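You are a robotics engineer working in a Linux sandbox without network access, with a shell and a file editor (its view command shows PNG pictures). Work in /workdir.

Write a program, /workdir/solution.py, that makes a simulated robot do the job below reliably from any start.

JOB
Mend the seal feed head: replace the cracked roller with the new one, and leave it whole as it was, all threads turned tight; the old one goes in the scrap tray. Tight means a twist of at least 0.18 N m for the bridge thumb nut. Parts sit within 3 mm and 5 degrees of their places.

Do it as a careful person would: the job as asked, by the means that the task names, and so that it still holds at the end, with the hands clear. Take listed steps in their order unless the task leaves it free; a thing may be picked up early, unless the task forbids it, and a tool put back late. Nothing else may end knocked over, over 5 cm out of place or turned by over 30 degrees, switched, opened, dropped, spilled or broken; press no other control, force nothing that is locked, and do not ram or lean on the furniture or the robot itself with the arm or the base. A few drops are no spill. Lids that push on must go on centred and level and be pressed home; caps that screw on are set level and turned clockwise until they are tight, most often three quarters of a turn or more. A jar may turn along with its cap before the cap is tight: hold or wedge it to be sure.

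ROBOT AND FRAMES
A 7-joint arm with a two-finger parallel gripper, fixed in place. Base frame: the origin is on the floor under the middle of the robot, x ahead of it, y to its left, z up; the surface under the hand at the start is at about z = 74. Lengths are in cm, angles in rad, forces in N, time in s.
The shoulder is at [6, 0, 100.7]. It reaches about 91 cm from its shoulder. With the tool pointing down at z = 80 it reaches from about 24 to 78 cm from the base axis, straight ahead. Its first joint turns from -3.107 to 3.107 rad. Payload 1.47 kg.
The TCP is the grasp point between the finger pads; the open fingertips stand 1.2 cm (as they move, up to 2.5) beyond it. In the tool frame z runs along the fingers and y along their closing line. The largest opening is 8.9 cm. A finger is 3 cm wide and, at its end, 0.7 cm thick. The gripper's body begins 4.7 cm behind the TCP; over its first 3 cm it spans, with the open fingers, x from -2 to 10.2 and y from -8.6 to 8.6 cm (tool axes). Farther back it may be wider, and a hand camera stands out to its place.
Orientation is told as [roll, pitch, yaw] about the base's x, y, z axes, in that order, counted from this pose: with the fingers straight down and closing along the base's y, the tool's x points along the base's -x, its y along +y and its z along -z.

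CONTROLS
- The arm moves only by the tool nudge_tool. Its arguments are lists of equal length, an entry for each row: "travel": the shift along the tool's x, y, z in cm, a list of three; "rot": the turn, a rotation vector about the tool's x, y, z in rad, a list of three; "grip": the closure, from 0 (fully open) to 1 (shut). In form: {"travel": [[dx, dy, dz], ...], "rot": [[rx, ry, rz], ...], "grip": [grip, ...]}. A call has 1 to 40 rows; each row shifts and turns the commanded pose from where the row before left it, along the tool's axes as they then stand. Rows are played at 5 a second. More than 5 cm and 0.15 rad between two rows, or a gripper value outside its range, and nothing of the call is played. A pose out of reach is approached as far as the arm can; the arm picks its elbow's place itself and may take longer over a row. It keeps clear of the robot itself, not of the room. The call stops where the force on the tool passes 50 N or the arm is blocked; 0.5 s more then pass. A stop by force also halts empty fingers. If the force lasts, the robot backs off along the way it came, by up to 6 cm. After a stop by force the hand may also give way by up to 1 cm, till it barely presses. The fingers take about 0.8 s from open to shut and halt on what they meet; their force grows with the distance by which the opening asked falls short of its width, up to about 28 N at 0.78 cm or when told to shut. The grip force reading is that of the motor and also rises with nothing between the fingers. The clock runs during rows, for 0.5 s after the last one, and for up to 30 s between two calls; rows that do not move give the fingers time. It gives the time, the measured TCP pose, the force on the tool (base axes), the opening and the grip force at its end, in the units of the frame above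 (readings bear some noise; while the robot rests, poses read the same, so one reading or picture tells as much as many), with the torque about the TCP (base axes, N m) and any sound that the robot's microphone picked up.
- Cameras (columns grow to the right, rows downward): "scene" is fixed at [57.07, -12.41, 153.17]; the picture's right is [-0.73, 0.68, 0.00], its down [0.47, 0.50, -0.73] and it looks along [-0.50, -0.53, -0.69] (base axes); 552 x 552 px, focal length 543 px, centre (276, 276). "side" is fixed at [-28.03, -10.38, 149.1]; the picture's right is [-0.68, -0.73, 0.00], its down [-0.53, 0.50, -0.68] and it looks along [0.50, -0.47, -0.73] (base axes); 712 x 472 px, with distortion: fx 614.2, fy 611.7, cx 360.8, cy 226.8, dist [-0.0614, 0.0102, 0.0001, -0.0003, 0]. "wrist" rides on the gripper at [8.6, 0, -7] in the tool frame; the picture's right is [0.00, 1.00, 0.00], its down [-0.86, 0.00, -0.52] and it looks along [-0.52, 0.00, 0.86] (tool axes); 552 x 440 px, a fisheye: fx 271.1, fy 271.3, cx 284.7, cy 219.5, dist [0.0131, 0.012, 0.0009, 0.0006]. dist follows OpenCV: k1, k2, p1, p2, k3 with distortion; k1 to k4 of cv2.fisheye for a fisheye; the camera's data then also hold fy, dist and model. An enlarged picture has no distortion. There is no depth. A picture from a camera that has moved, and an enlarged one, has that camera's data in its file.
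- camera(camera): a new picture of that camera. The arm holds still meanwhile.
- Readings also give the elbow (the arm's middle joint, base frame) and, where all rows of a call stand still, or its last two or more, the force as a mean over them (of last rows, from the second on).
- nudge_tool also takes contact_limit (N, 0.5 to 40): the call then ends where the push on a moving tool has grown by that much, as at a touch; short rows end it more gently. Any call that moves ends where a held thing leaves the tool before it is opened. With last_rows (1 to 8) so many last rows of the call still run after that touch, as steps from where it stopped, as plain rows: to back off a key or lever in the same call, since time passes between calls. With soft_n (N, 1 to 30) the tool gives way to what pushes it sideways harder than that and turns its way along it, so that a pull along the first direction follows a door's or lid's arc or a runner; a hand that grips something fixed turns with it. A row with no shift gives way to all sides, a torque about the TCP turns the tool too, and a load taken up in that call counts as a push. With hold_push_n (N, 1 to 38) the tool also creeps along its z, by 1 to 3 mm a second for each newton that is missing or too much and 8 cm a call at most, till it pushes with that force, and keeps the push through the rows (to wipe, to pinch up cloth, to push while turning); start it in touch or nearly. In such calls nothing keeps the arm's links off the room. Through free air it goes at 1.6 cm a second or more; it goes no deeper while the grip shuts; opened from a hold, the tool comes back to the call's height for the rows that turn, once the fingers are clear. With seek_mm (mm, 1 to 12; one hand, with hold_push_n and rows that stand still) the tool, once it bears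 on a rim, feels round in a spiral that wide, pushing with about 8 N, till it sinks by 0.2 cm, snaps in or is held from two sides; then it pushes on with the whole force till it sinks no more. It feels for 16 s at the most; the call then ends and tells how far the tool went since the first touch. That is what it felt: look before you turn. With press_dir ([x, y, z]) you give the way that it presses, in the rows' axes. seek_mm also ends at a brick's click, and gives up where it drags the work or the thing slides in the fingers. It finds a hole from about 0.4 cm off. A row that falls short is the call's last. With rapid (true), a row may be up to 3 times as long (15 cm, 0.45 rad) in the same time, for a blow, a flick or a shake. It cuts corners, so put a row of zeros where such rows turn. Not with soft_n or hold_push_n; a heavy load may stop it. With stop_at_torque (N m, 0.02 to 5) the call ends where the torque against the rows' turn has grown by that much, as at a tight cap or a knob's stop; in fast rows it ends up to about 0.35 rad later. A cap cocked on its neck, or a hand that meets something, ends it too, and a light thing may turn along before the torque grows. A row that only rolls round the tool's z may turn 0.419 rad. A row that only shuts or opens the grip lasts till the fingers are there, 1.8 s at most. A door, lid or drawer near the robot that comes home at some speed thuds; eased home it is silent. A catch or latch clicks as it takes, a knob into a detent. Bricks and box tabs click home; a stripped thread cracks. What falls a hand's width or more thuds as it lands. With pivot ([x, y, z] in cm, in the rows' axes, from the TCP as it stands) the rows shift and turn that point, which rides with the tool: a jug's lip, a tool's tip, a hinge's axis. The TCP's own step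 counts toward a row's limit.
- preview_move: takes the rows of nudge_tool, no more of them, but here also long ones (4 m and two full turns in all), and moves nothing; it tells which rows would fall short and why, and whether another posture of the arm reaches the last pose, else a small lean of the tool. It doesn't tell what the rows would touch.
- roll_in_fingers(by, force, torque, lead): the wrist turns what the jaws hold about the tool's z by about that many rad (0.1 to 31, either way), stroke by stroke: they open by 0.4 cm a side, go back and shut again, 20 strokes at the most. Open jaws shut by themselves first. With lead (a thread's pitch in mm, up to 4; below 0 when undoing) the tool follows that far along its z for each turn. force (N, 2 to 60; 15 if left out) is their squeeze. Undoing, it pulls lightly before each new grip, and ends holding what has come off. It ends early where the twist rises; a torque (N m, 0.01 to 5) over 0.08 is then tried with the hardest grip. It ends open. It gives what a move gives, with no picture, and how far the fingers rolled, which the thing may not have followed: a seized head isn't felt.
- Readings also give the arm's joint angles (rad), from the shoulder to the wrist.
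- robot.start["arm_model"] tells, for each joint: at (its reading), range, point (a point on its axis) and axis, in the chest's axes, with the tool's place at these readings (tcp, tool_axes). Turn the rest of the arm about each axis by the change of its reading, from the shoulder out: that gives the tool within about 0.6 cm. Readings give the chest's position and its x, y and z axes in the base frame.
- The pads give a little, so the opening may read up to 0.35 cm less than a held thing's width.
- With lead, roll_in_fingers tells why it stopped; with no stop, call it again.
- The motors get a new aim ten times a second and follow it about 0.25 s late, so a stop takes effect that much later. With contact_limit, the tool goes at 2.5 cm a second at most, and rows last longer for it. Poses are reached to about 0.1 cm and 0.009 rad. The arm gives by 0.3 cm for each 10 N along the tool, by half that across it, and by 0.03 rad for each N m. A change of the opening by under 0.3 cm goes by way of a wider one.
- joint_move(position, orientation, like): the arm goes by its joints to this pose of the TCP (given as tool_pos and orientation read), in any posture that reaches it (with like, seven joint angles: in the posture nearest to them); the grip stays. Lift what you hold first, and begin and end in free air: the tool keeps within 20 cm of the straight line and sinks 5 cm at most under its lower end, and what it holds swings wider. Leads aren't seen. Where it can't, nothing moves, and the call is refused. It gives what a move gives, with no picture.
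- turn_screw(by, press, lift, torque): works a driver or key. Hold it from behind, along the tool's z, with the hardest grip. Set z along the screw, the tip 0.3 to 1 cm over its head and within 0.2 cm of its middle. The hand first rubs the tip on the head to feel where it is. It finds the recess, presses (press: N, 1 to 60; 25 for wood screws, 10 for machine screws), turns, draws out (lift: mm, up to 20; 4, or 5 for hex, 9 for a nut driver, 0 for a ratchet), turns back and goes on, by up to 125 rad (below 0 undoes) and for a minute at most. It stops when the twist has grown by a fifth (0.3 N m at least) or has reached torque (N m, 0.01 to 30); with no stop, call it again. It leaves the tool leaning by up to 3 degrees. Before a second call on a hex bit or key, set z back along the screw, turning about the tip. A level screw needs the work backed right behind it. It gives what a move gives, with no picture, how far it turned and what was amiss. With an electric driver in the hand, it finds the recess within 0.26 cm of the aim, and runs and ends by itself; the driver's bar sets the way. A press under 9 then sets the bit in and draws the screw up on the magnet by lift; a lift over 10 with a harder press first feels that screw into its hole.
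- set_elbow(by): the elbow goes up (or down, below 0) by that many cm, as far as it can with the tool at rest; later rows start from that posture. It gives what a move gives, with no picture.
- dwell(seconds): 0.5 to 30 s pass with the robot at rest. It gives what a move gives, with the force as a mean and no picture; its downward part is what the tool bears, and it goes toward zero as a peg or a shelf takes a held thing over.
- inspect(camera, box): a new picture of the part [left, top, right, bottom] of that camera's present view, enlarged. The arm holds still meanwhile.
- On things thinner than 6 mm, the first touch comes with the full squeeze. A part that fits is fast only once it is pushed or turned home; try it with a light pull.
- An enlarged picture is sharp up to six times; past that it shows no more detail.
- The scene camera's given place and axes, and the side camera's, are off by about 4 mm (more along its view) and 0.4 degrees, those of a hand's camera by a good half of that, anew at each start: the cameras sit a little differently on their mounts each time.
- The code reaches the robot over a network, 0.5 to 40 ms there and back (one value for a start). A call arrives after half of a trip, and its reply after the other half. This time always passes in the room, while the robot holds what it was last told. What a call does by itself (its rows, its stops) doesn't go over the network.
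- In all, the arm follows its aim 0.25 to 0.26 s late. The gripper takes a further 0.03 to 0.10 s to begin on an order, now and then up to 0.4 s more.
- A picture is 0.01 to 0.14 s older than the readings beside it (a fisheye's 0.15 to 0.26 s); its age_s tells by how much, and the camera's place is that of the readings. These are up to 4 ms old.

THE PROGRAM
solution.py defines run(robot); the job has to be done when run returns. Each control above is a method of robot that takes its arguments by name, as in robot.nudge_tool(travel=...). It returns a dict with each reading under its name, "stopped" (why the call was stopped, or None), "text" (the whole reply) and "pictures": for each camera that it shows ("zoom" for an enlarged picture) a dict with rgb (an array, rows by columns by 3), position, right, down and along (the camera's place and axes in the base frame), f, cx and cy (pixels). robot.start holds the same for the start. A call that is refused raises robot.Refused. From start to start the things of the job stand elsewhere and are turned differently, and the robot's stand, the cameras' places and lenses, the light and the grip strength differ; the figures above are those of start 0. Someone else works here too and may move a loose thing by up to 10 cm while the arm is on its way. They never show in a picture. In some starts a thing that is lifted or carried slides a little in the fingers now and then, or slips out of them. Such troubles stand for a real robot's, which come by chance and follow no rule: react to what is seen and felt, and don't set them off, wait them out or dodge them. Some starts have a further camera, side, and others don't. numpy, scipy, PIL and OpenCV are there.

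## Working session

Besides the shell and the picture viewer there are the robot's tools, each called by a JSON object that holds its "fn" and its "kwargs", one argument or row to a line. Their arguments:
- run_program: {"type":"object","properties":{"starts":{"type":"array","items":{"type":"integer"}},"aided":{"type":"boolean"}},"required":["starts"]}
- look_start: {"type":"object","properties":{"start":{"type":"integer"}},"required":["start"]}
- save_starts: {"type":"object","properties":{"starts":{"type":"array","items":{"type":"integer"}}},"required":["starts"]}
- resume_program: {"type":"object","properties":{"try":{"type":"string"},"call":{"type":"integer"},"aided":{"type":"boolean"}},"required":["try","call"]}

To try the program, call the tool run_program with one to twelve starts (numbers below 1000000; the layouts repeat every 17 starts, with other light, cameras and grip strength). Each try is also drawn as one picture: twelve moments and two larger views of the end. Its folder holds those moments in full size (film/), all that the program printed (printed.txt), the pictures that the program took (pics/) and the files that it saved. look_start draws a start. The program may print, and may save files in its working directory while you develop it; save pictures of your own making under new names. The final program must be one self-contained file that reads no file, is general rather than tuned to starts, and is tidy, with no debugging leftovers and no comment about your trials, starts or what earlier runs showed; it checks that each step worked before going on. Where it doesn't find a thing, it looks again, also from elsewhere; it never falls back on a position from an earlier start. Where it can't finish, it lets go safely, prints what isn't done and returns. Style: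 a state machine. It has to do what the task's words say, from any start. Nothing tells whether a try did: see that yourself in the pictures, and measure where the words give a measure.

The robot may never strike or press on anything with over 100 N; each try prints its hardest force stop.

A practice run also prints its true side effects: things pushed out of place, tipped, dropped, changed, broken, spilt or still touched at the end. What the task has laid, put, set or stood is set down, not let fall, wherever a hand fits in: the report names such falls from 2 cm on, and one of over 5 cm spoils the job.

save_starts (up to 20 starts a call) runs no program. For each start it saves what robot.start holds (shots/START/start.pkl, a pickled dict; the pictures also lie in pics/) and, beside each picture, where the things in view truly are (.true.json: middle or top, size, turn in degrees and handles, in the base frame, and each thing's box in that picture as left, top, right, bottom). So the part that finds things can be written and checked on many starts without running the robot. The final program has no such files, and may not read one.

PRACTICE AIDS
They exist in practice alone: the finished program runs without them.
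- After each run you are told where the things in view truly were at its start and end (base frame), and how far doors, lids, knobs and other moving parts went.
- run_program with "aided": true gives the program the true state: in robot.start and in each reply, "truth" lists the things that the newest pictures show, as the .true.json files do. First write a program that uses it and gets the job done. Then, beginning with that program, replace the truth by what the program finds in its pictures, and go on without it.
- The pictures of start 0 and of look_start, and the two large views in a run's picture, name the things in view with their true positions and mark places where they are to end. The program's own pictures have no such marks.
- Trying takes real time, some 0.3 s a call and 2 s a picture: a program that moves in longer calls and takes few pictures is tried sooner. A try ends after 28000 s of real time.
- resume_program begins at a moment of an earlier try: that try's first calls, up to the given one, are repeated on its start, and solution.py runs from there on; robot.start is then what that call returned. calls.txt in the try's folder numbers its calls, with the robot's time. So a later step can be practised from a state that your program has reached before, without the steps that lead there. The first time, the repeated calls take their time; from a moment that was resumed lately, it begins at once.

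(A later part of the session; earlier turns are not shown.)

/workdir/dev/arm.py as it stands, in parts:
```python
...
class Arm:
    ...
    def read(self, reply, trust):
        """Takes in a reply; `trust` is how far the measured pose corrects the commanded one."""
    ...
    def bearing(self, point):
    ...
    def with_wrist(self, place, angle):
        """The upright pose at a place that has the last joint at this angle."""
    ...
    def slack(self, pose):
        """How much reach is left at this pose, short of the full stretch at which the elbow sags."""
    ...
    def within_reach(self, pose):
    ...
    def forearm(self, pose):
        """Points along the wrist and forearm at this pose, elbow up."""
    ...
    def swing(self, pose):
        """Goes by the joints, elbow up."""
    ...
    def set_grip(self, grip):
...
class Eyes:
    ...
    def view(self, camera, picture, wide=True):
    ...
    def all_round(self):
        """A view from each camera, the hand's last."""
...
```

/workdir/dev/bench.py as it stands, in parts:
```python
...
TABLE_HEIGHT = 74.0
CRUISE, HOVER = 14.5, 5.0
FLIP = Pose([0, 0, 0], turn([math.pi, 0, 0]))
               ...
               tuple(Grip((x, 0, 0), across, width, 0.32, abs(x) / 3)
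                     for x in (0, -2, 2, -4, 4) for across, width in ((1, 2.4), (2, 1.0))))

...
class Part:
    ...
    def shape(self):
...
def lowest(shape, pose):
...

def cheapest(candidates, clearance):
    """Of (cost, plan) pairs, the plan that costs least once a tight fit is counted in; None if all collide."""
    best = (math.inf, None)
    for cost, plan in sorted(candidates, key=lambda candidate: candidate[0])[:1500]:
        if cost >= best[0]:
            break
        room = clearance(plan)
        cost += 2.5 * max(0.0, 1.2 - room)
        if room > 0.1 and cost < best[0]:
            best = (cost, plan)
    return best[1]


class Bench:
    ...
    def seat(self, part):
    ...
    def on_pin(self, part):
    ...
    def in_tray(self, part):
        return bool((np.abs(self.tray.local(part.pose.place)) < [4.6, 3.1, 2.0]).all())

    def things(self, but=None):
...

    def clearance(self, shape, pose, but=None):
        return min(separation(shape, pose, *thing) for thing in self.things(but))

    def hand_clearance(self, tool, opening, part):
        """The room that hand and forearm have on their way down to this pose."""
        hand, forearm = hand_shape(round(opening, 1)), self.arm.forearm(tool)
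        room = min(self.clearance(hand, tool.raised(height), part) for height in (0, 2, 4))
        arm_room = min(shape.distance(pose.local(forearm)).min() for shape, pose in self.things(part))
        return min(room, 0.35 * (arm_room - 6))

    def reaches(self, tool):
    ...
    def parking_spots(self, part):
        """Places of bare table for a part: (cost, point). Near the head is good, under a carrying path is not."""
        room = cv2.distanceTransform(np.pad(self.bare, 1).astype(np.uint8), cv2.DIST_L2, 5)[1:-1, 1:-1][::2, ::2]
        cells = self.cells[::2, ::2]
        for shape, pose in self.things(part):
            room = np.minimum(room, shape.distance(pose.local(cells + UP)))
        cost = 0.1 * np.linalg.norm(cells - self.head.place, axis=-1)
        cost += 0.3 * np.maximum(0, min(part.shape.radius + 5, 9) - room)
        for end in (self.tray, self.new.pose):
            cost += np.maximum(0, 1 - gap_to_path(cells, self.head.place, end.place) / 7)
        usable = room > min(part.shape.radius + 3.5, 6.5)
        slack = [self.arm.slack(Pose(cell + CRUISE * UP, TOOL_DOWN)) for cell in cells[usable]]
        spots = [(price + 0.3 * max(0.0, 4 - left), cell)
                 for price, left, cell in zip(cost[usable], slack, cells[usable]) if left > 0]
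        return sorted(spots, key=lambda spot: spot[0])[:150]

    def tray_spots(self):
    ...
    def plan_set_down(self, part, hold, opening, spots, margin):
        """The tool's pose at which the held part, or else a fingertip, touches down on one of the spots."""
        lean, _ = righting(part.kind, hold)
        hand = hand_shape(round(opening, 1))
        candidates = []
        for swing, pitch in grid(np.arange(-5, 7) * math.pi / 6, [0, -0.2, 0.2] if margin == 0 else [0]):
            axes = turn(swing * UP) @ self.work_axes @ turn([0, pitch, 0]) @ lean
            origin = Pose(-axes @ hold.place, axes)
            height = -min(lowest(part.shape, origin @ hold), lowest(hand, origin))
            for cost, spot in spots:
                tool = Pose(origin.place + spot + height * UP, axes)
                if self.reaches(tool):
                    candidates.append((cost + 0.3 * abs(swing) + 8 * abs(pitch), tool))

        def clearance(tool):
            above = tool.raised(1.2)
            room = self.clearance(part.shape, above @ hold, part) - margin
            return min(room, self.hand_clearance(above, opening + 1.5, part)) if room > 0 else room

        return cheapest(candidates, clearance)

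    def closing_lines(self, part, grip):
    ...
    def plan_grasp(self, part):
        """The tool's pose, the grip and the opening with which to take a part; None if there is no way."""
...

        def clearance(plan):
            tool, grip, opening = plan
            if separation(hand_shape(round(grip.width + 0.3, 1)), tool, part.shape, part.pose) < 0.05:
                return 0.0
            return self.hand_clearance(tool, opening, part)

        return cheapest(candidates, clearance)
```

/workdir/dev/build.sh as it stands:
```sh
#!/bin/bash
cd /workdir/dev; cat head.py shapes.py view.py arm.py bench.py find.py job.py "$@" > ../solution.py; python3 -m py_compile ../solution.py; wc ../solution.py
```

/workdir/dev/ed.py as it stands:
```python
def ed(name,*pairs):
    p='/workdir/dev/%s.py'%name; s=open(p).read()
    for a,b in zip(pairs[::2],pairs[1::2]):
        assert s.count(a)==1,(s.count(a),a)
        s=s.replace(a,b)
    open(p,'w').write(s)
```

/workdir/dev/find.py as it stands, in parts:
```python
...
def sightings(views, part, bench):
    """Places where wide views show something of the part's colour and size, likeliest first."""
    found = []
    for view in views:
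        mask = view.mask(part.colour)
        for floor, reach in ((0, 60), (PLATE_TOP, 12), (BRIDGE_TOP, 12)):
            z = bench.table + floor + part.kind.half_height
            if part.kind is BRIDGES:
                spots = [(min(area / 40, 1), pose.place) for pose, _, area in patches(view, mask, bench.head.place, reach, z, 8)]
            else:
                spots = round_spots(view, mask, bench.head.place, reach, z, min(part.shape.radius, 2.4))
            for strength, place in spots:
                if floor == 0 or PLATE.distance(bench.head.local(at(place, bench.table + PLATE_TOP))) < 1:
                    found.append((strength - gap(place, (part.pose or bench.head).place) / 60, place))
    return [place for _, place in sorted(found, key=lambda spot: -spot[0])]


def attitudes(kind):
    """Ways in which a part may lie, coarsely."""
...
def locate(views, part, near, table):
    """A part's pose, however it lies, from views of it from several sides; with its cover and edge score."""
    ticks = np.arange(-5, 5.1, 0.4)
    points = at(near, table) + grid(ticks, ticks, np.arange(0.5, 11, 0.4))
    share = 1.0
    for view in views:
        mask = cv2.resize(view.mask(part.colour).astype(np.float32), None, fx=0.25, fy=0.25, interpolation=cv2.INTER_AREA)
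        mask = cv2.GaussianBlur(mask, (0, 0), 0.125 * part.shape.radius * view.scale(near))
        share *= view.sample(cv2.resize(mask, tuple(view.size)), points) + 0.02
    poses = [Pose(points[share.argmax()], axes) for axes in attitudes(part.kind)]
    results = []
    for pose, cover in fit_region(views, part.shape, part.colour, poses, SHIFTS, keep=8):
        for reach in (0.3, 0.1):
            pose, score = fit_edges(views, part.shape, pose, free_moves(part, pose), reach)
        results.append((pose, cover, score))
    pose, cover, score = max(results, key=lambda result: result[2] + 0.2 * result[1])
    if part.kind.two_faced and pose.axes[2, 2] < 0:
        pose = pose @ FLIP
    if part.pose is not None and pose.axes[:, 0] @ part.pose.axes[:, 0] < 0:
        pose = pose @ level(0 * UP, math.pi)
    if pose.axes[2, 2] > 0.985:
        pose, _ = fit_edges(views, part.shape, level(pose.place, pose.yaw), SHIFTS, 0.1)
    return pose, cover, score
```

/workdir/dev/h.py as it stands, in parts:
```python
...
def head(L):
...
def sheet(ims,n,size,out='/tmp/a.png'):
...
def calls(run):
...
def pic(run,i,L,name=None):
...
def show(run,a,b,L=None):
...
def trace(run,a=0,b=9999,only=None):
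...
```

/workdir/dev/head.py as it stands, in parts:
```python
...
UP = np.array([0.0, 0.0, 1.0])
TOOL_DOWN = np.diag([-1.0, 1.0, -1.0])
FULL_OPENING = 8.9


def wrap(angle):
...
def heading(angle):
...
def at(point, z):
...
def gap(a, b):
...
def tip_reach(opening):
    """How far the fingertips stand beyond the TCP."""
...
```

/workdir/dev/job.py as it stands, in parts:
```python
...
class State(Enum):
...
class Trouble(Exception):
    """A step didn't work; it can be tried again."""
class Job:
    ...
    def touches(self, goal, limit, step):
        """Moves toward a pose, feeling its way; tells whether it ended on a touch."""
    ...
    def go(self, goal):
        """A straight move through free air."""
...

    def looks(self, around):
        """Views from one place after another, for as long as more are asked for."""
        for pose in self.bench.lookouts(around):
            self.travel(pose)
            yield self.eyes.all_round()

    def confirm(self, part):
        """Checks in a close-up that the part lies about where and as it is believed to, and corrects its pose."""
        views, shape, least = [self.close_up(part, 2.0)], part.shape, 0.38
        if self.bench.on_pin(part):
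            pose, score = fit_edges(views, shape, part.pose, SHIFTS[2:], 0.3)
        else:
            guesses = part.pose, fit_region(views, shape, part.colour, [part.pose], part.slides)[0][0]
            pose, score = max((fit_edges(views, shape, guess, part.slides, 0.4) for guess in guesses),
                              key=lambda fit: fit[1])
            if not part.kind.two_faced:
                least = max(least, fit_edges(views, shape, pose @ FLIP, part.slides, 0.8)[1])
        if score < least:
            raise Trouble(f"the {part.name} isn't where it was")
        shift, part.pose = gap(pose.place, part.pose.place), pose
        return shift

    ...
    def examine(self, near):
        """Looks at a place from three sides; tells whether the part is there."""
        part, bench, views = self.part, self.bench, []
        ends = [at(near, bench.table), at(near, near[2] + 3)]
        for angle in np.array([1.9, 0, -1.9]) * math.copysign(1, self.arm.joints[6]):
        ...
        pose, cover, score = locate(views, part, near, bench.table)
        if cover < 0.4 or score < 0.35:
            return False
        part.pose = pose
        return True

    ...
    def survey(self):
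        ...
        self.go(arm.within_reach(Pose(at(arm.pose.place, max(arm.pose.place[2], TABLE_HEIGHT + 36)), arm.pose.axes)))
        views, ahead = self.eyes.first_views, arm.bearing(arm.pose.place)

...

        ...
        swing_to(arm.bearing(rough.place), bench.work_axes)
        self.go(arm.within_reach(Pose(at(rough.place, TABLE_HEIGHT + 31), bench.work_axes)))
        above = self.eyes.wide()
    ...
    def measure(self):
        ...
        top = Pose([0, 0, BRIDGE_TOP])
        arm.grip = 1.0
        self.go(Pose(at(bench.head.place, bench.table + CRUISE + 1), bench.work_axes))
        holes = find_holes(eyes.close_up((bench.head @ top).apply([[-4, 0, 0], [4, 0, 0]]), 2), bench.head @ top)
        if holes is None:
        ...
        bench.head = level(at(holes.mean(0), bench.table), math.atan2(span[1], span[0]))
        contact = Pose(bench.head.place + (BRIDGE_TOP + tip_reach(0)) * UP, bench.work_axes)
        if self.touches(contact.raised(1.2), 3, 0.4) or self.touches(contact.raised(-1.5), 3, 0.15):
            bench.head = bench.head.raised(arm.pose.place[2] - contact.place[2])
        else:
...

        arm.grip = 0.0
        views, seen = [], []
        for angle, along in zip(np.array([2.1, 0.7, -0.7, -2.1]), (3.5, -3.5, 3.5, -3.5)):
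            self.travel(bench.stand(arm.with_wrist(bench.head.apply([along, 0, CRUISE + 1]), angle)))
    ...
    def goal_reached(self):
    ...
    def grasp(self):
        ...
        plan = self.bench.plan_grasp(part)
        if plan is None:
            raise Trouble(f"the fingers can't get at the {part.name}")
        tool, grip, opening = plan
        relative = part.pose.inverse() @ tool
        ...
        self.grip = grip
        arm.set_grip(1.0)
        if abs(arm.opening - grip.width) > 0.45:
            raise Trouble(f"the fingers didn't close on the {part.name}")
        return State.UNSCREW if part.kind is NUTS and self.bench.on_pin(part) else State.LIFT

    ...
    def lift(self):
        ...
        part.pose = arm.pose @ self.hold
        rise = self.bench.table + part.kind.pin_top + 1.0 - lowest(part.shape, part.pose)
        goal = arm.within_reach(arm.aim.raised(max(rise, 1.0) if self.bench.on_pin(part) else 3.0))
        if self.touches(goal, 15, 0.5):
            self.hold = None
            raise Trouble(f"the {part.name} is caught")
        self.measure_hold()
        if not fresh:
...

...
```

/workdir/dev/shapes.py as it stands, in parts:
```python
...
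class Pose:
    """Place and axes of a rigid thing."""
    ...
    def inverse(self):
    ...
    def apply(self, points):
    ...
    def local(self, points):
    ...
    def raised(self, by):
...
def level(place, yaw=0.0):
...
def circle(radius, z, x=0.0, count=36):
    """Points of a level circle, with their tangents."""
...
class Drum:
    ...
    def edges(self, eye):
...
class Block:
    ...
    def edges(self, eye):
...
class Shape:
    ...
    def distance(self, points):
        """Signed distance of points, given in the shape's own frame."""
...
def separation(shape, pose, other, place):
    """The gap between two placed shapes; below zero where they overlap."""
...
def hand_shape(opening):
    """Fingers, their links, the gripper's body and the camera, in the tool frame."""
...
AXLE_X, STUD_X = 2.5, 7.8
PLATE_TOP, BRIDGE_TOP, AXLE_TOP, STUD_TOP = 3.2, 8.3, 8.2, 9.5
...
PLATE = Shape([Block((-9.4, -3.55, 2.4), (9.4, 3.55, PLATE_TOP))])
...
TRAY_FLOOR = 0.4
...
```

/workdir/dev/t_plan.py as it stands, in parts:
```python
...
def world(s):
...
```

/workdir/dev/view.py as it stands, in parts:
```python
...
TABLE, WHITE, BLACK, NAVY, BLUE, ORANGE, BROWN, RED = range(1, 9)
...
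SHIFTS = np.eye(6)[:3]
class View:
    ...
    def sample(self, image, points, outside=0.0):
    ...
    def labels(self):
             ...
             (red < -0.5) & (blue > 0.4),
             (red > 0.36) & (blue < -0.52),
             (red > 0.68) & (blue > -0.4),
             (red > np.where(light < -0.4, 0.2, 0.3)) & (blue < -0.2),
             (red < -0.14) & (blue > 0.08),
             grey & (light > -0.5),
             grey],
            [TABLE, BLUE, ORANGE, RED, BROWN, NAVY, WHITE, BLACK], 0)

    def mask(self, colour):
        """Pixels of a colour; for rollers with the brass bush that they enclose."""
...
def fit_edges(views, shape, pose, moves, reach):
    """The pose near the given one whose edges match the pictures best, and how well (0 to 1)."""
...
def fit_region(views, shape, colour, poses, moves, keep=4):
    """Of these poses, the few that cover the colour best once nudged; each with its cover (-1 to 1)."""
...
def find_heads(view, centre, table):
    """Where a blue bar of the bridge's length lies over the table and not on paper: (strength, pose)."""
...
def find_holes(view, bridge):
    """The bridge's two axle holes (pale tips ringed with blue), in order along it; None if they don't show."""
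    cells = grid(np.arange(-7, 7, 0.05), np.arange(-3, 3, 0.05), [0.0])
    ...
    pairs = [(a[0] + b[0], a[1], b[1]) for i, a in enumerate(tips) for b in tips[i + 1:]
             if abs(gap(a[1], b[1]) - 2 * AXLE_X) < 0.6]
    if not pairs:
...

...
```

```bash
cd /workdir/dev; python3 - <<'E'
from ed import ed
ed('view',
"""             (red > 0.36) & (blue < -0.52),
             (red > 0.68) & (blue > -0.4),
""","""             (red > 0.68) & (blue > -0.4),
             (red > 0.36) & (blue < np.where((red > 0.38) & (light > -0.45), -0.3, -0.52)),
""",
"[TABLE, BLUE, ORANGE, RED, BROWN, NAVY, WHITE, BLACK]","[TABLE, BLUE, RED, ORANGE, BROWN, NAVY, WHITE, BLACK]",
"""             if abs(gap(a[1], b[1]) - 2 * AXLE_X) < 0.6]""",
"""             if (np.abs(np.abs((a[1] - b[1]) @ bridge.axes) - [2 * AXLE_X, 0, 0]) < [0.6, 1.5, 1]).all()]""",
"(pale tips ringed with blue), in order along it; None","(pale tips ringed with blue); None")
ed('head',"FULL_OPENING = 8.9\n","FULL_OPENING = 8.9\nHAND_CAMERA = (8.6, 0.0, -7.0)\n")
ed('bench',
'''def cheapest(candidates, clearance):
    """Of (cost, plan) pairs, the plan that costs least once a tight fit is counted in; None if all collide."""
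    best = (math.inf, None)
    for cost, plan in sorted(candidates, key=lambda candidate: candidate[0])[:1500]:
        if cost >= best[0]:
            break
        room = clearance(plan)
        cost += 2.5 * max(0.0, 1.2 - room)
        if room > 0.1 and cost < best[0]:
            best = (cost, plan)
    return best[1]
''','''def tightness(room):
    """What it costs to have only so much room."""
    return 2.5 * max(0.0, 1.2 - room) if room > 0.1 else math.inf


def cheapest(candidates, surcharge):
    """Of (cost, plan) pairs, the plan that costs least with its surcharge; None if none can be had."""
    best = (math.inf, None)
    for cost, plan in sorted(candidates, key=lambda candidate: candidate[0])[:3000]:
        if cost >= best[0]:
            break
        cost += surcharge(plan)
        if cost < best[0]:
            best = (cost, plan)
    return best[1]
''',
'''        return bool((np.abs(self.tray.local(part.pose.place)) < [4.6, 3.1, 2.0]).all())
''','''        skin = self.tray.local(part.pose.apply(part.shape.skin))
        return bool((np.abs(skin[:, :2]) < [7.2, 5.7]).all() and skin[:, 2].min() < TRAY_FLOOR + 0.6)
''',
'''        def clearance(tool):
            above = tool.raised(1.2)
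            room = self.clearance(part.shape, above @ hold, part) - margin
            return min(room, self.hand_clearance(above, opening + 1.5, part)) if room > 0 else room

        return cheapest(candidates, clearance)
''','''        def surcharge(tool):
            above = tool.raised(1.2)
            room = self.clearance(part.shape, above @ hold, part) - margin
            return tightness(min(room, self.hand_clearance(above, opening + 1.5, part)) if room > 0 else room)

        return cheapest(candidates, surcharge)
''',
'''        def clearance(plan):
            tool, grip, opening = plan
            if separation(hand_shape(round(grip.width + 0.3, 1)), tool, part.shape, part.pose) < 0.05:
                return 0.0
            return self.hand_clearance(tool, opening, part)

        return cheapest(candidates, clearance)''','''        def surcharge(plan):
            tool, grip, opening = plan
            shut = hand_shape(round(grip.width + 0.3, 1))
            room = self.clearance(shut, tool, part)
            if room < 0.1 or separation(shut, tool, part.shape, part.pose) < 0.05:
                return math.inf
            sight = np.linspace(tool.apply(HAND_CAMERA), part.pose.place, 12)[:-2]
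            hidden = self.distance(sight, part).min() < 0.8
            return tightness(min(room, self.hand_clearance(tool, opening, part))) + 2 * hidden

        return cheapest(candidates, surcharge)

    def way_out(self, part, tool, opening):
        """The level shift that takes a held part from under whatever overhangs it."""
        def room(shift):
            return min(self.clearance(part.shape, Pose(part.pose.place + shift + height * UP, part.pose.axes), part)
                       for height in np.arange(0.4, 4, 0.6))

        if room(0 * UP) > -0.1:
            return 0 * UP
        shifts = [(length, shift) for length in np.arange(0.6, 5, 0.6) for shift in circle(length, 0, count=12)[0]]
        shift = cheapest(shifts, lambda shift: tightness(
            min(room(shift), self.hand_clearance(Pose(tool.place + shift, tool.axes), opening, part))))
        return 0 * UP if shift is None else shift''',
'''    def clearance(self, shape, pose, but=None):
''','''    def distance(self, points, but=None):
        return np.min([shape.distance(pose.local(points)) for shape, pose in self.things(but)], 0)

    def clearance(self, shape, pose, but=None):
''',
'''        hand, forearm = hand_shape(round(opening, 1)), self.arm.forearm(tool)
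        room = min(self.clearance(hand, tool.raised(height), part) for height in (0, 2, 4))
        arm_room = min(shape.distance(pose.local(forearm)).min() for shape, pose in self.things(part))
        return min(room, 0.35 * (arm_room - 6))
''','''        hand = hand_shape(round(opening, 1))
        room = min(self.clearance(hand, tool.raised(height), part) for height in (0, 2, 4))
        return min(room, 0.35 * (self.distance(self.arm.forearm(tool), part).min() - 6))
''',
'''        for shape, pose in self.things(part):
            room = np.minimum(room, shape.distance(pose.local(cells + UP)))
''','''        room = np.minimum(room, self.distance(cells + UP, part))
''')
ed('find',
'''                if floor == 0 or PLATE.distance(bench.head.local(at(place, bench.table + PLATE_TOP))) < 1:
                    found.append((strength - gap(place, (part.pose or bench.head).place) / 60, place))
''','''                over_head = PLATE.distance(bench.head.local(at(place, bench.table + PLATE_TOP))) < 1
                around = view.sample(view.mask(TABLE), at(place, bench.table) + circle(7, 0)[0], np.nan)
                if over_head or floor == 0 and (around > 0.5).sum() > 0.2 * np.isfinite(around).sum():
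                    found.append((strength - gap(place, (part.pose or bench.head).place) / 60, place))
''',
'''    poses = [Pose(points[share.argmax()], axes) for axes in attitudes(part.kind)]
    results = []
    for pose, cover in fit_region(views, part.shape, part.colour, poses, SHIFTS, keep=8):
''','''    poses = [Pose(points[share.argmax()], axes) for axes in attitudes(part.kind)]
    flat = [pose for pose in poses if abs(pose.axes[2, 2]) > 0.999]
    tilted = [pose for pose in poses if pose not in flat]
    results = []
    for pose, cover in chain(fit_region(views, part.shape, part.colour, flat, SHIFTS, keep=2),
                             fit_region(views, part.shape, part.colour, tilted, SHIFTS, keep=7)):
''')
ed('job',
'''        if self.bench.on_pin(part):
            pose, score = fit_edges(views, shape, part.pose, SHIFTS[2:], 0.3)
''','''        if shape.edges(part.pose, views[0]).shape[1] < 25:
            return 0.0
        if self.bench.on_pin(part):
            pose, score = fit_edges(views, shape, part.pose, SHIFTS[2:], 0.3)
''',
'''                least = max(least, fit_edges(views, shape, pose @ FLIP, part.slides, 0.8)[1])
''','''                flipped = fit_edges(views, shape, pose @ FLIP, part.slides, 0.8)[1]
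                least = max(least, flipped - 0.1 * (pose.axes[2, 2] < 0.9))
''',
'''        """Checks in a close-up that the part lies about where and as it is believed to, and corrects its pose."""
''','''        """Checks in a close-up that the part lies as it is believed to, unless hidden; tells how far it was off."""
''',
"if cover < 0.4 or score < 0.35:","if cover < 0.3 or score < 0.45:",
'''        arm.grip = 1.0
        self.go(Pose(at(bench.head.place, bench.table + CRUISE + 1), bench.work_axes))
''','''        arm.grip = 0.0
        self.go(Pose(at(bench.head.place, bench.table + CRUISE + 1), bench.work_axes))
''',
'''        contact = Pose(bench.head.place + (BRIDGE_TOP + tip_reach(0)) * UP, bench.work_axes)
''','''        contact = Pose(bench.head.place + (BRIDGE_TOP + tip_reach(0)) * UP, bench.work_axes)
        arm.set_grip(1.0)
''',
'''        if plan is None:
            raise Trouble(f"the fingers can't get at the {part.name}")
''','''        if plan is None and self.goal is State.SCRAP and self.bench.in_tray(part):
            return self.goal_reached()
        if plan is None:
            raise Trouble(f"the fingers can't get at the {part.name}")
''',
'''        arm.set_grip(1.0)
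        if abs(arm.opening - grip.width) > 0.45:
            raise Trouble(f"the fingers didn't close on the {part.name}")
''','''        arm.set_grip(1.0)
        if not -0.45 < arm.opening - grip.width < 0.17:
            raise Trouble(f"the fingers didn't close on the {part.name} alone")
''',
'''        rise = self.bench.table + part.kind.pin_top + 1.0 - lowest(part.shape, part.pose)
        goal = arm.within_reach(arm.aim.raised(max(rise, 1.0) if self.bench.on_pin(part) else 3.0))
        if self.touches(goal, 15, 0.5):
            self.hold = None
            raise Trouble(f"the {part.name} is caught")
''','''        if self.bench.on_pin(part):
            shifts = [max(self.bench.table + part.kind.pin_top + 1.0 - lowest(part.shape, part.pose), 1.0) * UP]
        else:
            aside = self.bench.way_out(part, arm.pose, self.grip.width)
            shifts = [0.3 * UP, aside, 3 * UP] if aside.any() else [3 * UP]
        for shift in shifts:
            if self.touches(arm.within_reach(Pose(arm.aim.place + shift, arm.aim.axes)), 15, 0.5):
                self.hold = None
                raise Trouble(f"the {part.name} is caught")
''')
E
cat t_plan.py
```

```text
from h import *
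import json,types
g=load('head','shapes','view','arm','bench','find','job'); globals().update(g)
def world(s):
    st=pickle.load(open(f'/workdir/shots/{s}/start.pkl','rb'))
    T={}
    for f in glob.glob(f'/workdir/shots/{s}/pics/*.true.json'):
        j=json.load(open(f)); j=j if isinstance(j,list) else j.get('things',j)
        for t in j:
            c=t.get('centre',t.get('middle'))
            if c is not None: T[t['name']]=dict(t,centre=np.array(c,float))
    for r in RUNS:
        if r.endswith('start%d'%s):
            for e in log(r).values():
                for t in e[4]:
                    if 'centre' in t and t['name'] not in T: T[t['name']]=dict(t,centre=np.array(t['centre'],float))
    arm=Arm(types.SimpleNamespace(start=st)); b=Bench(arm)
    o=T['axle bridge']['centre']; u=(T.get('cracked roller') or T['guide flange'])['centre']-o
    b.head=level(at(o,74),math.atan2(u[1],u[0]))
    b.tray=level(at(T['scrap tray']['centre'],74),math.radians(T['scrap tray']['yaw']))
    if 'leaflet' not in T:
        for r in RUNS:
            if r.endswith('start%d'%s):
                for e in log(r).values():
                    t=tr(e,'leaflet')
                    if t: T['leaflet']=dict(t,centre=np.array(t['centre'],float))
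    if 'leaflet' not in T: T['leaflet']=dict(centre=o-27.8*b.head.axes[:,1],yaw=math.degrees(b.head.yaw))
    ly=math.radians(T['leaflet']['yaw']); 
    L=level(at(T['leaflet']['centre'],74),ly)
    if (L.place-b.head.place)@L.axes[:,1]<0: L=level(L.place,ly+math.pi)
    b.leaflet=L@Pose([0,-9.65,0],turn([LEAFLET_LEAN,0,0]))
    for p in b.parts: p.pose=b.seat(p)
    b.new.pose=Pose(T['new roller']['centre'])
    eyes=Eyes(types.SimpleNamespace(start=st),arm)
    b.chart(eyes.first_views)
    return b,arm,T
if __name__=='__main__':
  for s in (7,8,12,16):
    try: b,arm,T=world(s)
    except KeyError as e: print(s,e); continue
    t0=time.time(); out=[]
    for p in b.nuts+[b.bridge,b.flange,b.old]:
        tool,grip,op=b.plan_grasp(p); hold=tool.inverse()@p.pose
        t=b.plan_set_down(p,hold,grip.width,b.tray_spots() if p is b.old else b.parking_spots(p),0 if p is b.old else 2)
        p.pose=t@hold; l=(b.tray if p is b.old else b.head).local(p.pose.place)
        out.append('(%.0f,%.0f|p%.1f %.1f c%.1f)'%(l[0],l[1],tool_angles(t.axes)[1],wrap(t.yaw-Pose(0*UP,b.work_axes).yaw),b.hand_clearance(t.raised(1.2),grip.width+1.5,p)))
    for p in [b.new,b.flange,b.bridge]+b.nuts:
        pl=b.plan_grasp(p)
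        if pl is None: out.append('NONE'); continue
        tool,grip,op=pl; a=tool_angles(tool.axes)
        out.append('[%.2f %.1f c%.1f]'%(a[1],op,b.hand_clearance(tool,op,p))); p.pose=b.seat(p)
    print(s,'%.0fs'%(time.time()-t0),*out)
```

```bash
cd /workdir/dev; cat > t_plan2.py <<'E'
from t_plan import *
import sys
rng=np.random.default_rng(int(sys.argv[1]))
for s in [int(a) for a in sys.argv[2:]]:
    try: b,arm,T=world(s)
    except KeyError as e: print(s,e); continue
    for p in b.nuts+[b.bridge,b.flange,b.old]:
        tool,grip,op=b.plan_grasp(p); hold=tool.inverse()@p.pose
        t=b.plan_set_down(p,hold,grip.width,b.tray_spots() if p is b.old else b.parking_spots(p),0 if p is b.old else 2.8)
        p.pose=t@hold
        p.pose=level(at(p.pose.place,74+p.kind.half_height+0.4*(p is b.old)),p.pose.yaw)
    for p in [b.new,b.flange,b.bridge]+b.nuts:
        home=p.pose; n=0; res=[]; t0=time.time()
        while n<14:
            p.pose=level(home.place+rng.uniform(3,10)*heading(rng.uniform(0,7)),home.yaw+rng.uniform(-.5,.5))
            c=b.clearance(p.shape,p.pose.raised(0.05),p)
            if c<0.1 or (c>2.0 and rng.random()<0.85): continue
            n+=1; pl=b.plan_grasp(p)
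            if pl is None: res.append('NONE c%.1f %s sl%.0f'%(c,np.round(b.head.local(p.pose.place)[:2]),arm.slack(Pose(p.pose.place+7*UP,TOOL_DOWN))))
            else:
                w=b.way_out(p,pl[0],pl[1].width)
                if w.any(): res.append('way %.1f'%np.linalg.norm(w))
        print(s,p.name,'%.0fs'%(time.time()-t0),res,flush=True); p.pose=b.seat(p)
E
(timeout 550 python3 t_plan2.py 1 7 0 > /tmp/p1.txt 2>&1 &) ; timeout 550 python3 t_plan2.py 2 8 6 > /tmp/p2.txt 2>&1; sleep 5; cat /tmp/p1.txt /tmp/p2.txt
```

```text
7 new roller 8s []
7 flange 11s ['way 1.2', 'way 1.2', 'way 1.8', 'way 2.4']
7 bridge 4s []
7 first nut 25s []
7 second nut 14s []
0 new roller 15s []
0 flange 11s []
0 bridge 11s []
0 first nut 66s []
0 second nut 71s ['NONE c0.4 [-10.   5.] sl16', 'NONE c0.8 [-9.  4.] sl15']
8 new roller 24s []
8 flange 21s []
8 bridge 16s ['way 1.2', 'way 3.0', 'NONE c10.3 [29.  4.] sl-1', 'way 1.8', 'way 2.4', 'NONE c13.5 [24.  9.] sl-4', 'way 1.8']
8 first nut 70s []
8 second nut 109s ['NONE c0.8 [ 9. -2.] sl9', 'NONE c0.8 [ 9. -2.] sl9']
6 new roller 11s []
6 flange 7s []
6 bridge 4s ['NONE c0.4 [2. 9.] sl14']
6 first nut 28s []
6 second nut 19s ['way 1.8']
```

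```bash
cd /workdir/dev; cat > t_lay.py <<'E'
from t_plan import *
ims=[]
for s in range(17):
    try: b,arm,T=world(s)
    except KeyError as e: print(s,e); continue
    b.bare|=np.linalg.norm((b.cells-b.head.place)[...,:2],axis=-1)<24
    b.bare&=np.linalg.norm(b.cells[...,:2],axis=-1)>28
    out=[]
    for p in b.nuts+[b.bridge,b.flange,b.old]:
        tool,grip,op=b.plan_grasp(p); hold=tool.inverse()@p.pose
        t=b.plan_set_down(p,hold,grip.width,b.tray_spots() if p is b.old else b.parking_spots(p),0 if p is b.old else 2.8)
        p.pose=t@hold; out.append('%.0f'%arm.slack(Pose(p.pose.place+7*UP,TOOL_DOWN)))
    im=np.full((330,330,3),60,np.uint8); px=lambda P:np.round((np.asarray(P)-b.head.place)[...,:2]*[4,-4]+165).astype(np.int32)
    for c in b.cells[b.bare]: cv2.circle(im,tuple(map(int,px(c))),2,(150,140,110),-1)
    for (shape,pose),col in zip(b.things(),[(20,30,110),(255,0,0),(230,230,230),(0,0,0),(0,0,0),(0,110,255),(255,255,255),(110,60,20),(255,150,0)]):
        cv2.fillConvexPoly(im,cv2.convexHull(px(pose.apply(shape.skin))),col)
    cv2.circle(im,tuple(map(int,px(arm.shoulder))),int(4*72),(0,255,0),1)
    ims.append(('%d %s'%(s,' '.join(out)),im))
sheet(ims,6,240)
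E
time python3 t_lay.py
```

```text
real	0m24.039s
user	0m21.228s
sys	0m1.189s
```

View /tmp/a.png

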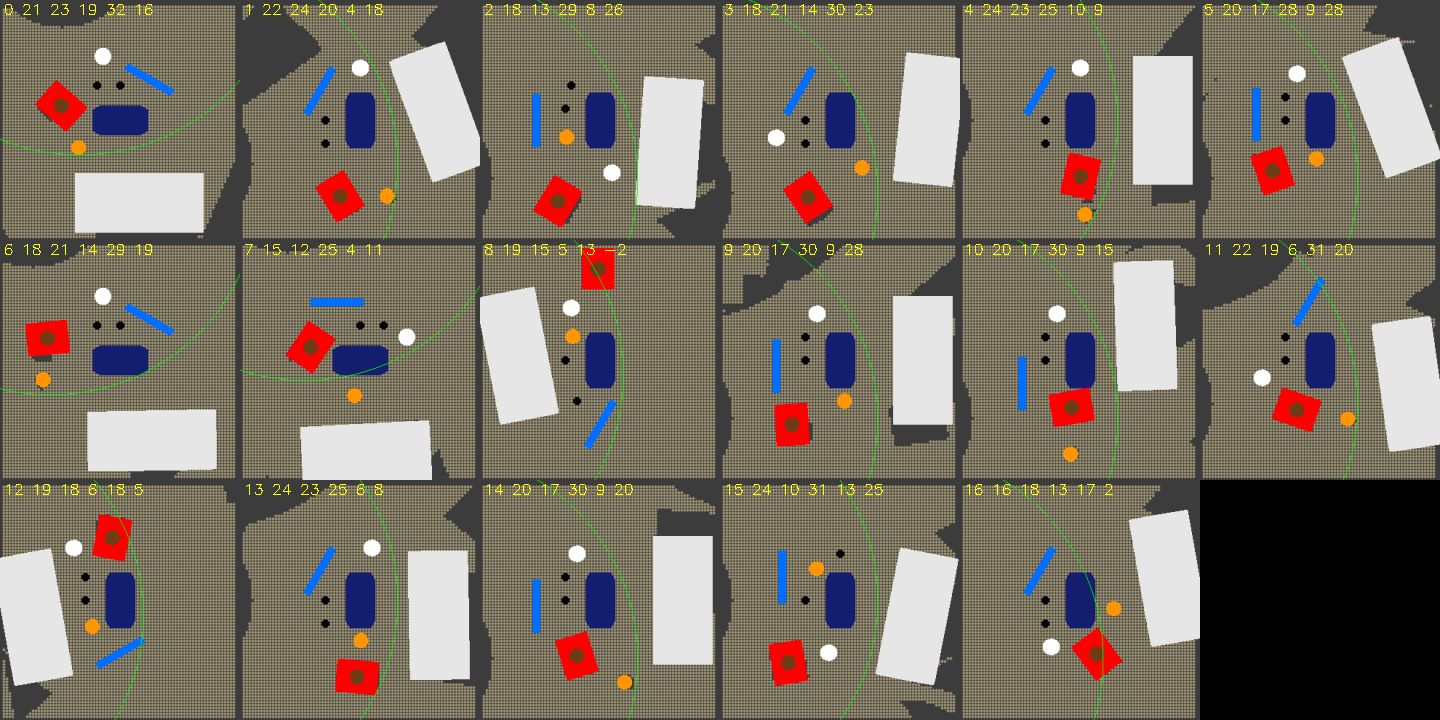

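```bash
cd /workdir/dev; python3 - <<'E'
from ed import ed
ed('bench',"0.3 * max(0.0, 4 - left)","0.15 * max(0.0, 10 - left)",
"for x in (0, -2, 2, -4, 4) for across","for x in (0, -2, 2, -4, 4, -6, 6, -7.7, 7.7) for across")
s=open('job.py').read()
a=s.index("        views, ahead = self.eyes.first_views"); b=s.index("        self.go(arm.within_reach(Pose(at(rough.place, TABLE_HEIGHT + 31)")
ed('job',s[a:b],'''        for views in self.looks_from_afar():
            heads = [head for view in views for head in find_heads(view, 0 * UP, TABLE_HEIGHT)]
            if heads:
                break
        else:
            raise Trouble("the feed head isn't to be seen")
        rough = max(heads, key=lambda head: head[0])[1]
        bench.head = level(at(rough.place, TABLE_HEIGHT), rough.yaw)
        arm.swing(Pose(self.high_place(arm.bearing(rough.place)), bench.work_axes))
''',
'''    def looks(self, around):
''','''    def high_place(self, bearing):
        return at(self.arm.shoulder + 50 * heading(bearing), TABLE_HEIGHT + 35)

    def looks_from_afar(self):
        """The first views, then views with the arm swung to either side, for as long as more are asked for."""
        arm = self.arm
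        ahead = arm.bearing(arm.pose.place)
        if not self.setbacks:
            yield self.eyes.first_views
        for sweep in (0.7, -0.7, 1.4, -1.4, 0):
            arm.swing(arm.with_wrist(self.high_place(np.clip(ahead + sweep, -2.8, 2.8)), 0))
            yield self.eyes.all_round()

    def looks(self, around):
''')
E
python3 t_lay.py; ./build.sh wrap.py drop.py
```

```text
 1719  9005 80606 ../solution.py
```

{"fn": "run_program", "kwargs": {
  "starts": [4,6,7,9,10,12],
  "aided": true
}}

```text
start 4: the program ran to its end; ended at 1600 s after 835 calls; force stops 0; side effects: none; picture: runs/016_start4/film.png
truly, at the start (base frame, cm): new roller middle [66.6, -32.3, 75.2], turned -12.0 degrees; knurled feed roller middle [65.0, -2.5, 79.3], turned -90.0 degrees; guide flange middle [65.0, 2.5, 80.5], turned -90.0 degrees; axle bridge middle [65.0, 0.0, 81.8], turned -90.0 degrees; bridge thumb nut middle [65.0, 7.8, 83.1], turned -90.0 degrees; bridge thumb nut middle [65.0, -7.8, 83.1], turned -90.0 degrees; cracked roller middle [65.0, 2.5, 78.7], turned -90.0 degrees; scrap top [65.1, -19.3, 74.4], turned 77.0 degrees; scrap tray middle [65.1, -19.3, 75.5], turned 77.0 degrees
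truly, at the end (base frame, cm): new roller middle [65.0, 2.5, 78.7], turned -84.0 degrees; knurled feed roller middle [65.0, -2.5, 79.3], turned -90.0 degrees; guide flange middle [65.1, 2.6, 80.5], turned -36.0 degrees; axle bridge middle [65.0, 0.0, 81.8], turned -90.0 degrees; bridge thumb nut middle [65.0, 7.8, 83.1], turned -21.0 degrees; bridge thumb nut middle [53.1, -8.2, 74.8], turned 161.0 degrees; cracked roller middle [65.0, -19.8, 75.6], turned -4.0 degrees; scrap top [65.1, -19.3, 74.4], turned 77.0 degrees; scrap tray middle [65.1, -19.3, 75.5], turned 77.0 degrees; leaflet middle [95.8, -7.4, 87.3], turned -84.0 degrees
park: the bridge slipped out of the fingers
scrap: the cracked roller slipped out of the fingers
mount: the new roller slipped out of the fingers
search: the new roller isn't to be found
mount: the flange slipped out of the fingers
mount: the first nut slipped out of the fingers
The feed head is mended.
END goals left 0 t 1600.2 calls 835 cpu 501

start 6: the program ran to its end; ended at 1519 s after 824 calls; force stops 0; side effects: none; picture: runs/016_start6/film.png
truly, at the start (base frame, cm): new roller middle [3.4, -66.7, 75.2], turned 46.0 degrees; knurled feed roller middle [27.5, -60.0, 79.3], turned -180.0 degrees; guide flange middle [32.5, -60.0, 80.5], turned 180.0 degrees; axle bridge middle [30.0, -60.0, 81.8], turned -180.0 degrees; bridge thumb nut middle [37.8, -60.0, 83.1], turned -180.0 degrees; bridge thumb nut middle [22.2, -60.0, 83.1], turned -180.0 degrees; cracked roller middle [32.5, -60.0, 78.7], turned 180.0 degrees; scrap top [5.0, -52.4, 74.4], turned -174.0 degrees; scrap tray middle [5.0, -52.4, 75.5], turned -174.0 degrees
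truly, at the end (base frame, cm): new roller middle [32.5, -60.0, 78.7], turned 107.0 degrees; knurled feed roller middle [27.5, -60.0, 79.3], turned 177.0 degrees; guide flange middle [32.5, -60.1, 80.5], turned -127.0 degrees; axle bridge middle [30.0, -60.0, 81.8], turned -180.0 degrees; bridge thumb nut middle [37.8, -60.0, 83.1], turned -167.0 degrees; bridge thumb nut middle [21.9, -48.0, 74.8], turned -109.0 degrees; cracked roller middle [4.2, -52.3, 75.6], turned -164.0 degrees; scrap top [5.0, -52.4, 74.4], turned -174.0 degrees; scrap tray middle [5.0, -52.4, 75.5], turned -174.0 degrees
park: the second nut slipped out of the fingers
grasp: the second nut isn't where it was
park: the bridge slipped out of the fingers
scrap: the cracked roller slipped out of the fingers
mount: the new roller slipped out of the fingers
grasp: the hand didn't get through (out of reach)
grasp: the hand didn't get through (out of reach)
mount: the flange slipped out of the fingers
mount: the first nut slipped out of the fingers
The feed head is mended.
END goals left 0 t 1518.0 calls 824 cpu 446

start 7: the program ran to its end; ended at 731 s after 381 calls; force stops 0; side effects: none; picture: runs/016_start7/film.png
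truly, at the start (base frame, cm): new roller middle [23.0, -77.1, 75.2], turned 93.0 degrees; knurled feed roller middle [22.5, -65.0, 79.3], turned -180.0 degrees; guide flange middle [27.5, -65.0, 80.5], turned 180.0 degrees; axle bridge middle [25.0, -65.0, 81.8], turned -180.0 degrees; bridge thumb nut middle [32.8, -65.0, 83.1], turned -180.0 degrees; bridge thumb nut middle [17.2, -65.0, 83.1], turned -180.0 degrees; cracked roller middle [27.5, -65.0, 78.7], turned 180.0 degrees; scrap top [7.9, -60.5, 74.4], turned 56.0 degrees
truly, at the end (base frame, cm): new roller middle [23.0, -77.1, 75.2], turned 93.0 degrees; knurled feed roller middle [22.5, -65.0, 79.3], turned -180.0 degrees; guide flange middle [27.5, -65.0, 80.5], turned 180.0 degrees; axle bridge middle [25.0, -65.0, 81.8], turned -180.0 degrees; bridge thumb nut middle [24.9, -53.0, 74.8], turned 70.0 degrees; bridge thumb nut middle [27.2, -57.1, 74.8], turned -84.0 degrees; cracked roller middle [27.5, -65.0, 78.7], turned 180.0 degrees; scrap top [7.8, -60.5, 74.4], turned 56.0 degrees; scrap tray middle [7.8, -60.5, 75.5], turned 56.0 degrees; leaflet middle [27.0, -96.6, 87.3], turned -177.0 degrees
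park: the first nut slipped out of the fingers
park: the second nut slipped out of the fingers
grasp: the fingers didn't close on the second nut alone
grasp: the fingers didn't close on the second nut alone
search: the hand didn't get through (out of reach)
grasp: the fingers didn't close on the second nut alone
search: the hand didn't get through (out of reach)
grasp: the fingers didn't close on the second nut alone
search: the hand didn't get through (out of reach)
Not done: take off the second nut, take off the bridge, take off the flange, scrap the cracked roller, fit the new roller, fit the flange, fit the bridge, fit the first nut, fit the second nut.
retreat: the hand didn't get through (out of reach)
END goals left 9 t 730.7 calls 381 cpu 225

start 9: the program ran to its end; ended at 868 s after 530 calls; force stops 0; side effects: none; picture: runs/016_start9/film.png
truly, at the start (base frame, cm): new roller middle [66.4, 6.0, 75.2], turned -56.0 degrees; knurled feed roller middle [65.0, 17.5, 79.3], turned -90.0 degrees; guide flange middle [65.0, 22.5, 80.5], turned -90.0 degrees; axle bridge middle [65.0, 20.0, 81.8], turned -90.0 degrees; bridge thumb nut middle [65.0, 27.8, 83.1], turned -90.0 degrees; bridge thumb nut middle [65.0, 12.2, 83.1], turned -90.0 degrees; cracked roller middle [65.0, 22.5, 78.7], turned -90.0 degrees; scrap top [48.4, -2.1, 74.4], turned -87.0 degrees; scrap tray middle [48.4, -2.1, 75.5], turned -87.0 degrees
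truly, at the end (base frame, cm): new roller middle [65.0, 22.5, 78.7], turned -40.0 degrees; knurled feed roller middle [65.0, 17.5, 79.3], turned -90.0 degrees; guide flange middle [64.9, 22.5, 80.5], turned -168.0 degrees; axle bridge middle [65.0, 20.0, 81.8], turned -90.0 degrees; bridge thumb nut middle [65.0, 27.8, 83.1], turned 44.0 degrees; bridge thumb nut middle [53.2, 28.1, 74.8], turned -32.0 degrees; cracked roller middle [48.3, -2.6, 75.6], turned -150.0 degrees; scrap top [48.4, -2.1, 74.4], turned -87.0 degrees; scrap tray middle [48.4, -2.1, 75.5], turned -87.0 degrees; leaflet middle [88.4, 12.0, 87.3], turned -80.0 degrees
park: the first nut slipped out of the fingers
park: the bridge slipped out of the fingers
park: the flange slipped out of the fingers
The feed head is mended.
END goals left 0 t 868.4 calls 530 cpu 188

start 10: the program ran to its end; ended at 1346 s after 669 calls; force stops 0; side effects: none; picture: runs/016_start10/film.png
truly, at the start (base frame, cm): new roller middle [61.7, -12.2, 75.2], turned 47.0 degrees; knurled feed roller middle [65.0, 17.5, 79.3], turned -90.0 degrees; guide flange middle [65.0, 22.5, 80.5], turned -90.0 degrees; axle bridge middle [65.0, 20.0, 81.8], turned -90.0 degrees; bridge thumb nut middle [65.0, 27.8, 83.1], turned -90.0 degrees; bridge thumb nut middle [65.0, 12.2, 83.1], turned -90.0 degrees; cracked roller middle [65.0, 22.5, 78.7], turned -90.0 degrees; scrap top [62.0, 3.8, 74.4], turned 10.0 degrees
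truly, at the end (base frame, cm): new roller middle [65.0, 22.6, 78.7], turned 47.0 degrees; knurled feed roller middle [65.0, 17.5, 79.3], turned -90.0 degrees; guide flange middle [65.0, 22.6, 80.5], turned 10.0 degrees; axle bridge middle [54.9, 14.3, 76.8], turned -53.0 degrees; bridge thumb nut middle [50.8, 18.1, 74.9], turned -56.0 degrees; bridge thumb nut middle [52.7, 28.0, 74.8], turned -76.0 degrees; cracked roller middle [62.1, 3.4, 75.6], turned -75.0 degrees; scrap top [62.0, 3.8, 74.4], turned 10.0 degrees; scrap tray middle [62.0, 3.8, 75.5], turned 10.0 degrees; leaflet middle [86.9, 31.9, 87.3], turned -88.0 degrees
park: the second nut slipped out of the fingers
park: the second nut slipped out of the fingers
park: the flange slipped out of the fingers
scrap: the cracked roller slipped out of the fingers
mount: the bridge slipped out of the fingers
park: the bridge slipped out of the fingers
grasp: the bridge isn't where it was
grasp: the bridge isn't where it was
grasp: the bridge isn't where it was
grasp: the bridge isn't where it was
grasp: the bridge isn't where it was
grasp: the bridge isn't where it was
Not done: fit the bridge, fit the first nut, fit the second nut.
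END goals left 3 t 1346.1 calls 669 cpu 860

start 12: the program ran to its end; ended at 820 s after 447 calls; force stops 0; side effects: none; picture: runs/016_start12/film.png
truly, at the start (base frame, cm): new roller middle [60.4, -4.0, 75.2], turned -83.0 degrees; knurled feed roller middle [70.0, 7.5, 79.3], turned 90.0 degrees; guide flange middle [70.0, 2.5, 80.5], turned 90.0 degrees; axle bridge middle [70.0, 5.0, 81.8], turned 90.0 degrees; bridge thumb nut middle [70.0, -2.8, 83.1], turned 90.0 degrees; bridge thumb nut middle [70.0, 12.8, 83.1], turned 90.0 degrees; cracked roller middle [70.0, 2.5, 78.7], turned 90.0 degrees; scrap top [67.2, 26.5, 74.4], turned 79.0 degrees; leaflet middle [40.3, -0.7, 87.3], turned 100.0 degrees; scrap tray middle [67.2, 26.5, 75.5], turned 79.0 degrees
truly, at the end (base frame, cm): new roller middle [60.4, -4.0, 75.2], turned -83.0 degrees; knurled feed roller middle [70.0, 7.5, 79.3], turned 90.0 degrees; guide flange middle [70.0, 2.5, 80.5], turned 90.0 degrees; axle bridge middle [70.0, 5.0, 81.8], turned 90.0 degrees; bridge thumb nut middle [58.0, 5.1, 74.8], turned 160.0 degrees; bridge thumb nut middle [55.0, -4.3, 75.1], turned -62.0 degrees; cracked roller middle [70.0, 2.5, 78.7], turned 90.0 degrees; scrap top [67.2, 26.5, 74.4], turned 79.0 degrees; scrap tray middle [67.2, 26.5, 75.5], turned 79.0 degrees; leaflet middle [40.3, -0.7, 87.3], turned 100.0 degrees
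park: the second nut slipped out of the fingers
grasp: the fingers can't get at the second nut
search: the hand didn't get through (out of reach)
search: the hand didn't get through (out of reach)
search: the hand didn't get through (out of reach)
search: the hand didn't get through (out of reach)
search: the hand didn't get through (out of reach)
search: the hand didn't get through (out of reach)
Not done: take off the second nut, take off the bridge, take off the flange, scrap the cracked roller, fit the new roller, fit the flange, fit the bridge, fit the first nut, fit the second nut.
END goals left 9 t 819.8 calls 447 cpu 236
```

```bash
cd /workdir/dev; python3 -c "
from h import *
r='016_start7'; st,L=calls(r)
trace(r,195,300,only='RECOV|locate|GRASP|DROP')
T=[int(l.split()[0]) for l in open('/workdir/runs/%s/trace.txt'%r) if 'RECOVER' in l]
print(T)
show(r,T[2]-6,T[2]+1,L); show(r,T[4]-5,T[4]+2,L)
ims=[(i,pic(r,i,L)['rgb']) for i in range(T[2]-20,T[2]) if L[i][0]=='inspect']
sheet(ims,5,260)
"
```

```text
241 DROP second nut [-4.46 2.434 12.581]
243 RECOVER second nut 443.9 cpu 83 the second nut slipped out of the fingers
258 locate [27.172 -56.982 74.814] [0. 0. 1.] 0.739 0.588
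258 GRASP second nut 464.4 cpu 115
275 RECOVER second nut 511.5 cpu 122 the fingers didn't close on the second nut alone
291 locate [27.182 -57. 74.83 ] [0. 0. 1.] 0.626 0.616
291 GRASP second nut 536.7 cpu 149
[95, 243, 275, 308, 310, 343, 345, 378, 380, 381]
269 8  506.9 27.77 -56.55 83.01 | 0.0 0.0 -1.77 | q7 3.1 F 0.3 0.4 -0.4 o 4.2 
270 8  507.7 27.76 -56.52 82.34 | -0.0 0.0 -1.77 | q7 3.1 F -0.3 0.8 -0.4 o 4.2 
271 7  508.5 27.87 -56.48 81.78 | -0.01 0.0 -1.77 | q7 3.1 F 0.5 -0.7 -0.1 o 4.2 
274 1  511.5 27.86 -56.48 81.79 | -0.01 0.0 -1.77 | q7 3.1 F 0.9 -1.4 -0.6 o 0.0 
275 1  512.6 27.86 -56.48 81.79 | -0.01 0.0 -1.77 | q7 3.1 F -0.4 0.7 -0.3 o 4.01 
307 1  583.5 27.94 -56.51 81.25 | 0.0 0.0 -1.77 | q7 3.1 F -0.7 0.1 -0.4 o 0.02 
308 1  584.6 27.93 -56.51 81.25 | 0.0 0.0 -1.77 | q7 3.1 F 0.2 -0.7 -0.3 o 3.99 
309 3  585.6 27.87 -56.67 84.72 | 0.0 0.0 -1.76 | q7 3.1 F -0.6 -0.3 -0.5 o 3.99 
310 2  586.3 28.04 -56.5 87.51 | 0.0 0.0 -1.76 | q7 3.1 F -0.2 -0.7 1.0 o 3.99 
311 2  587.1 28.06 -56.46 87.96 | -0.0 0.0 -1.76 | q7 3.1 F 0.9 0.3 -0.8 o 3.99 
```

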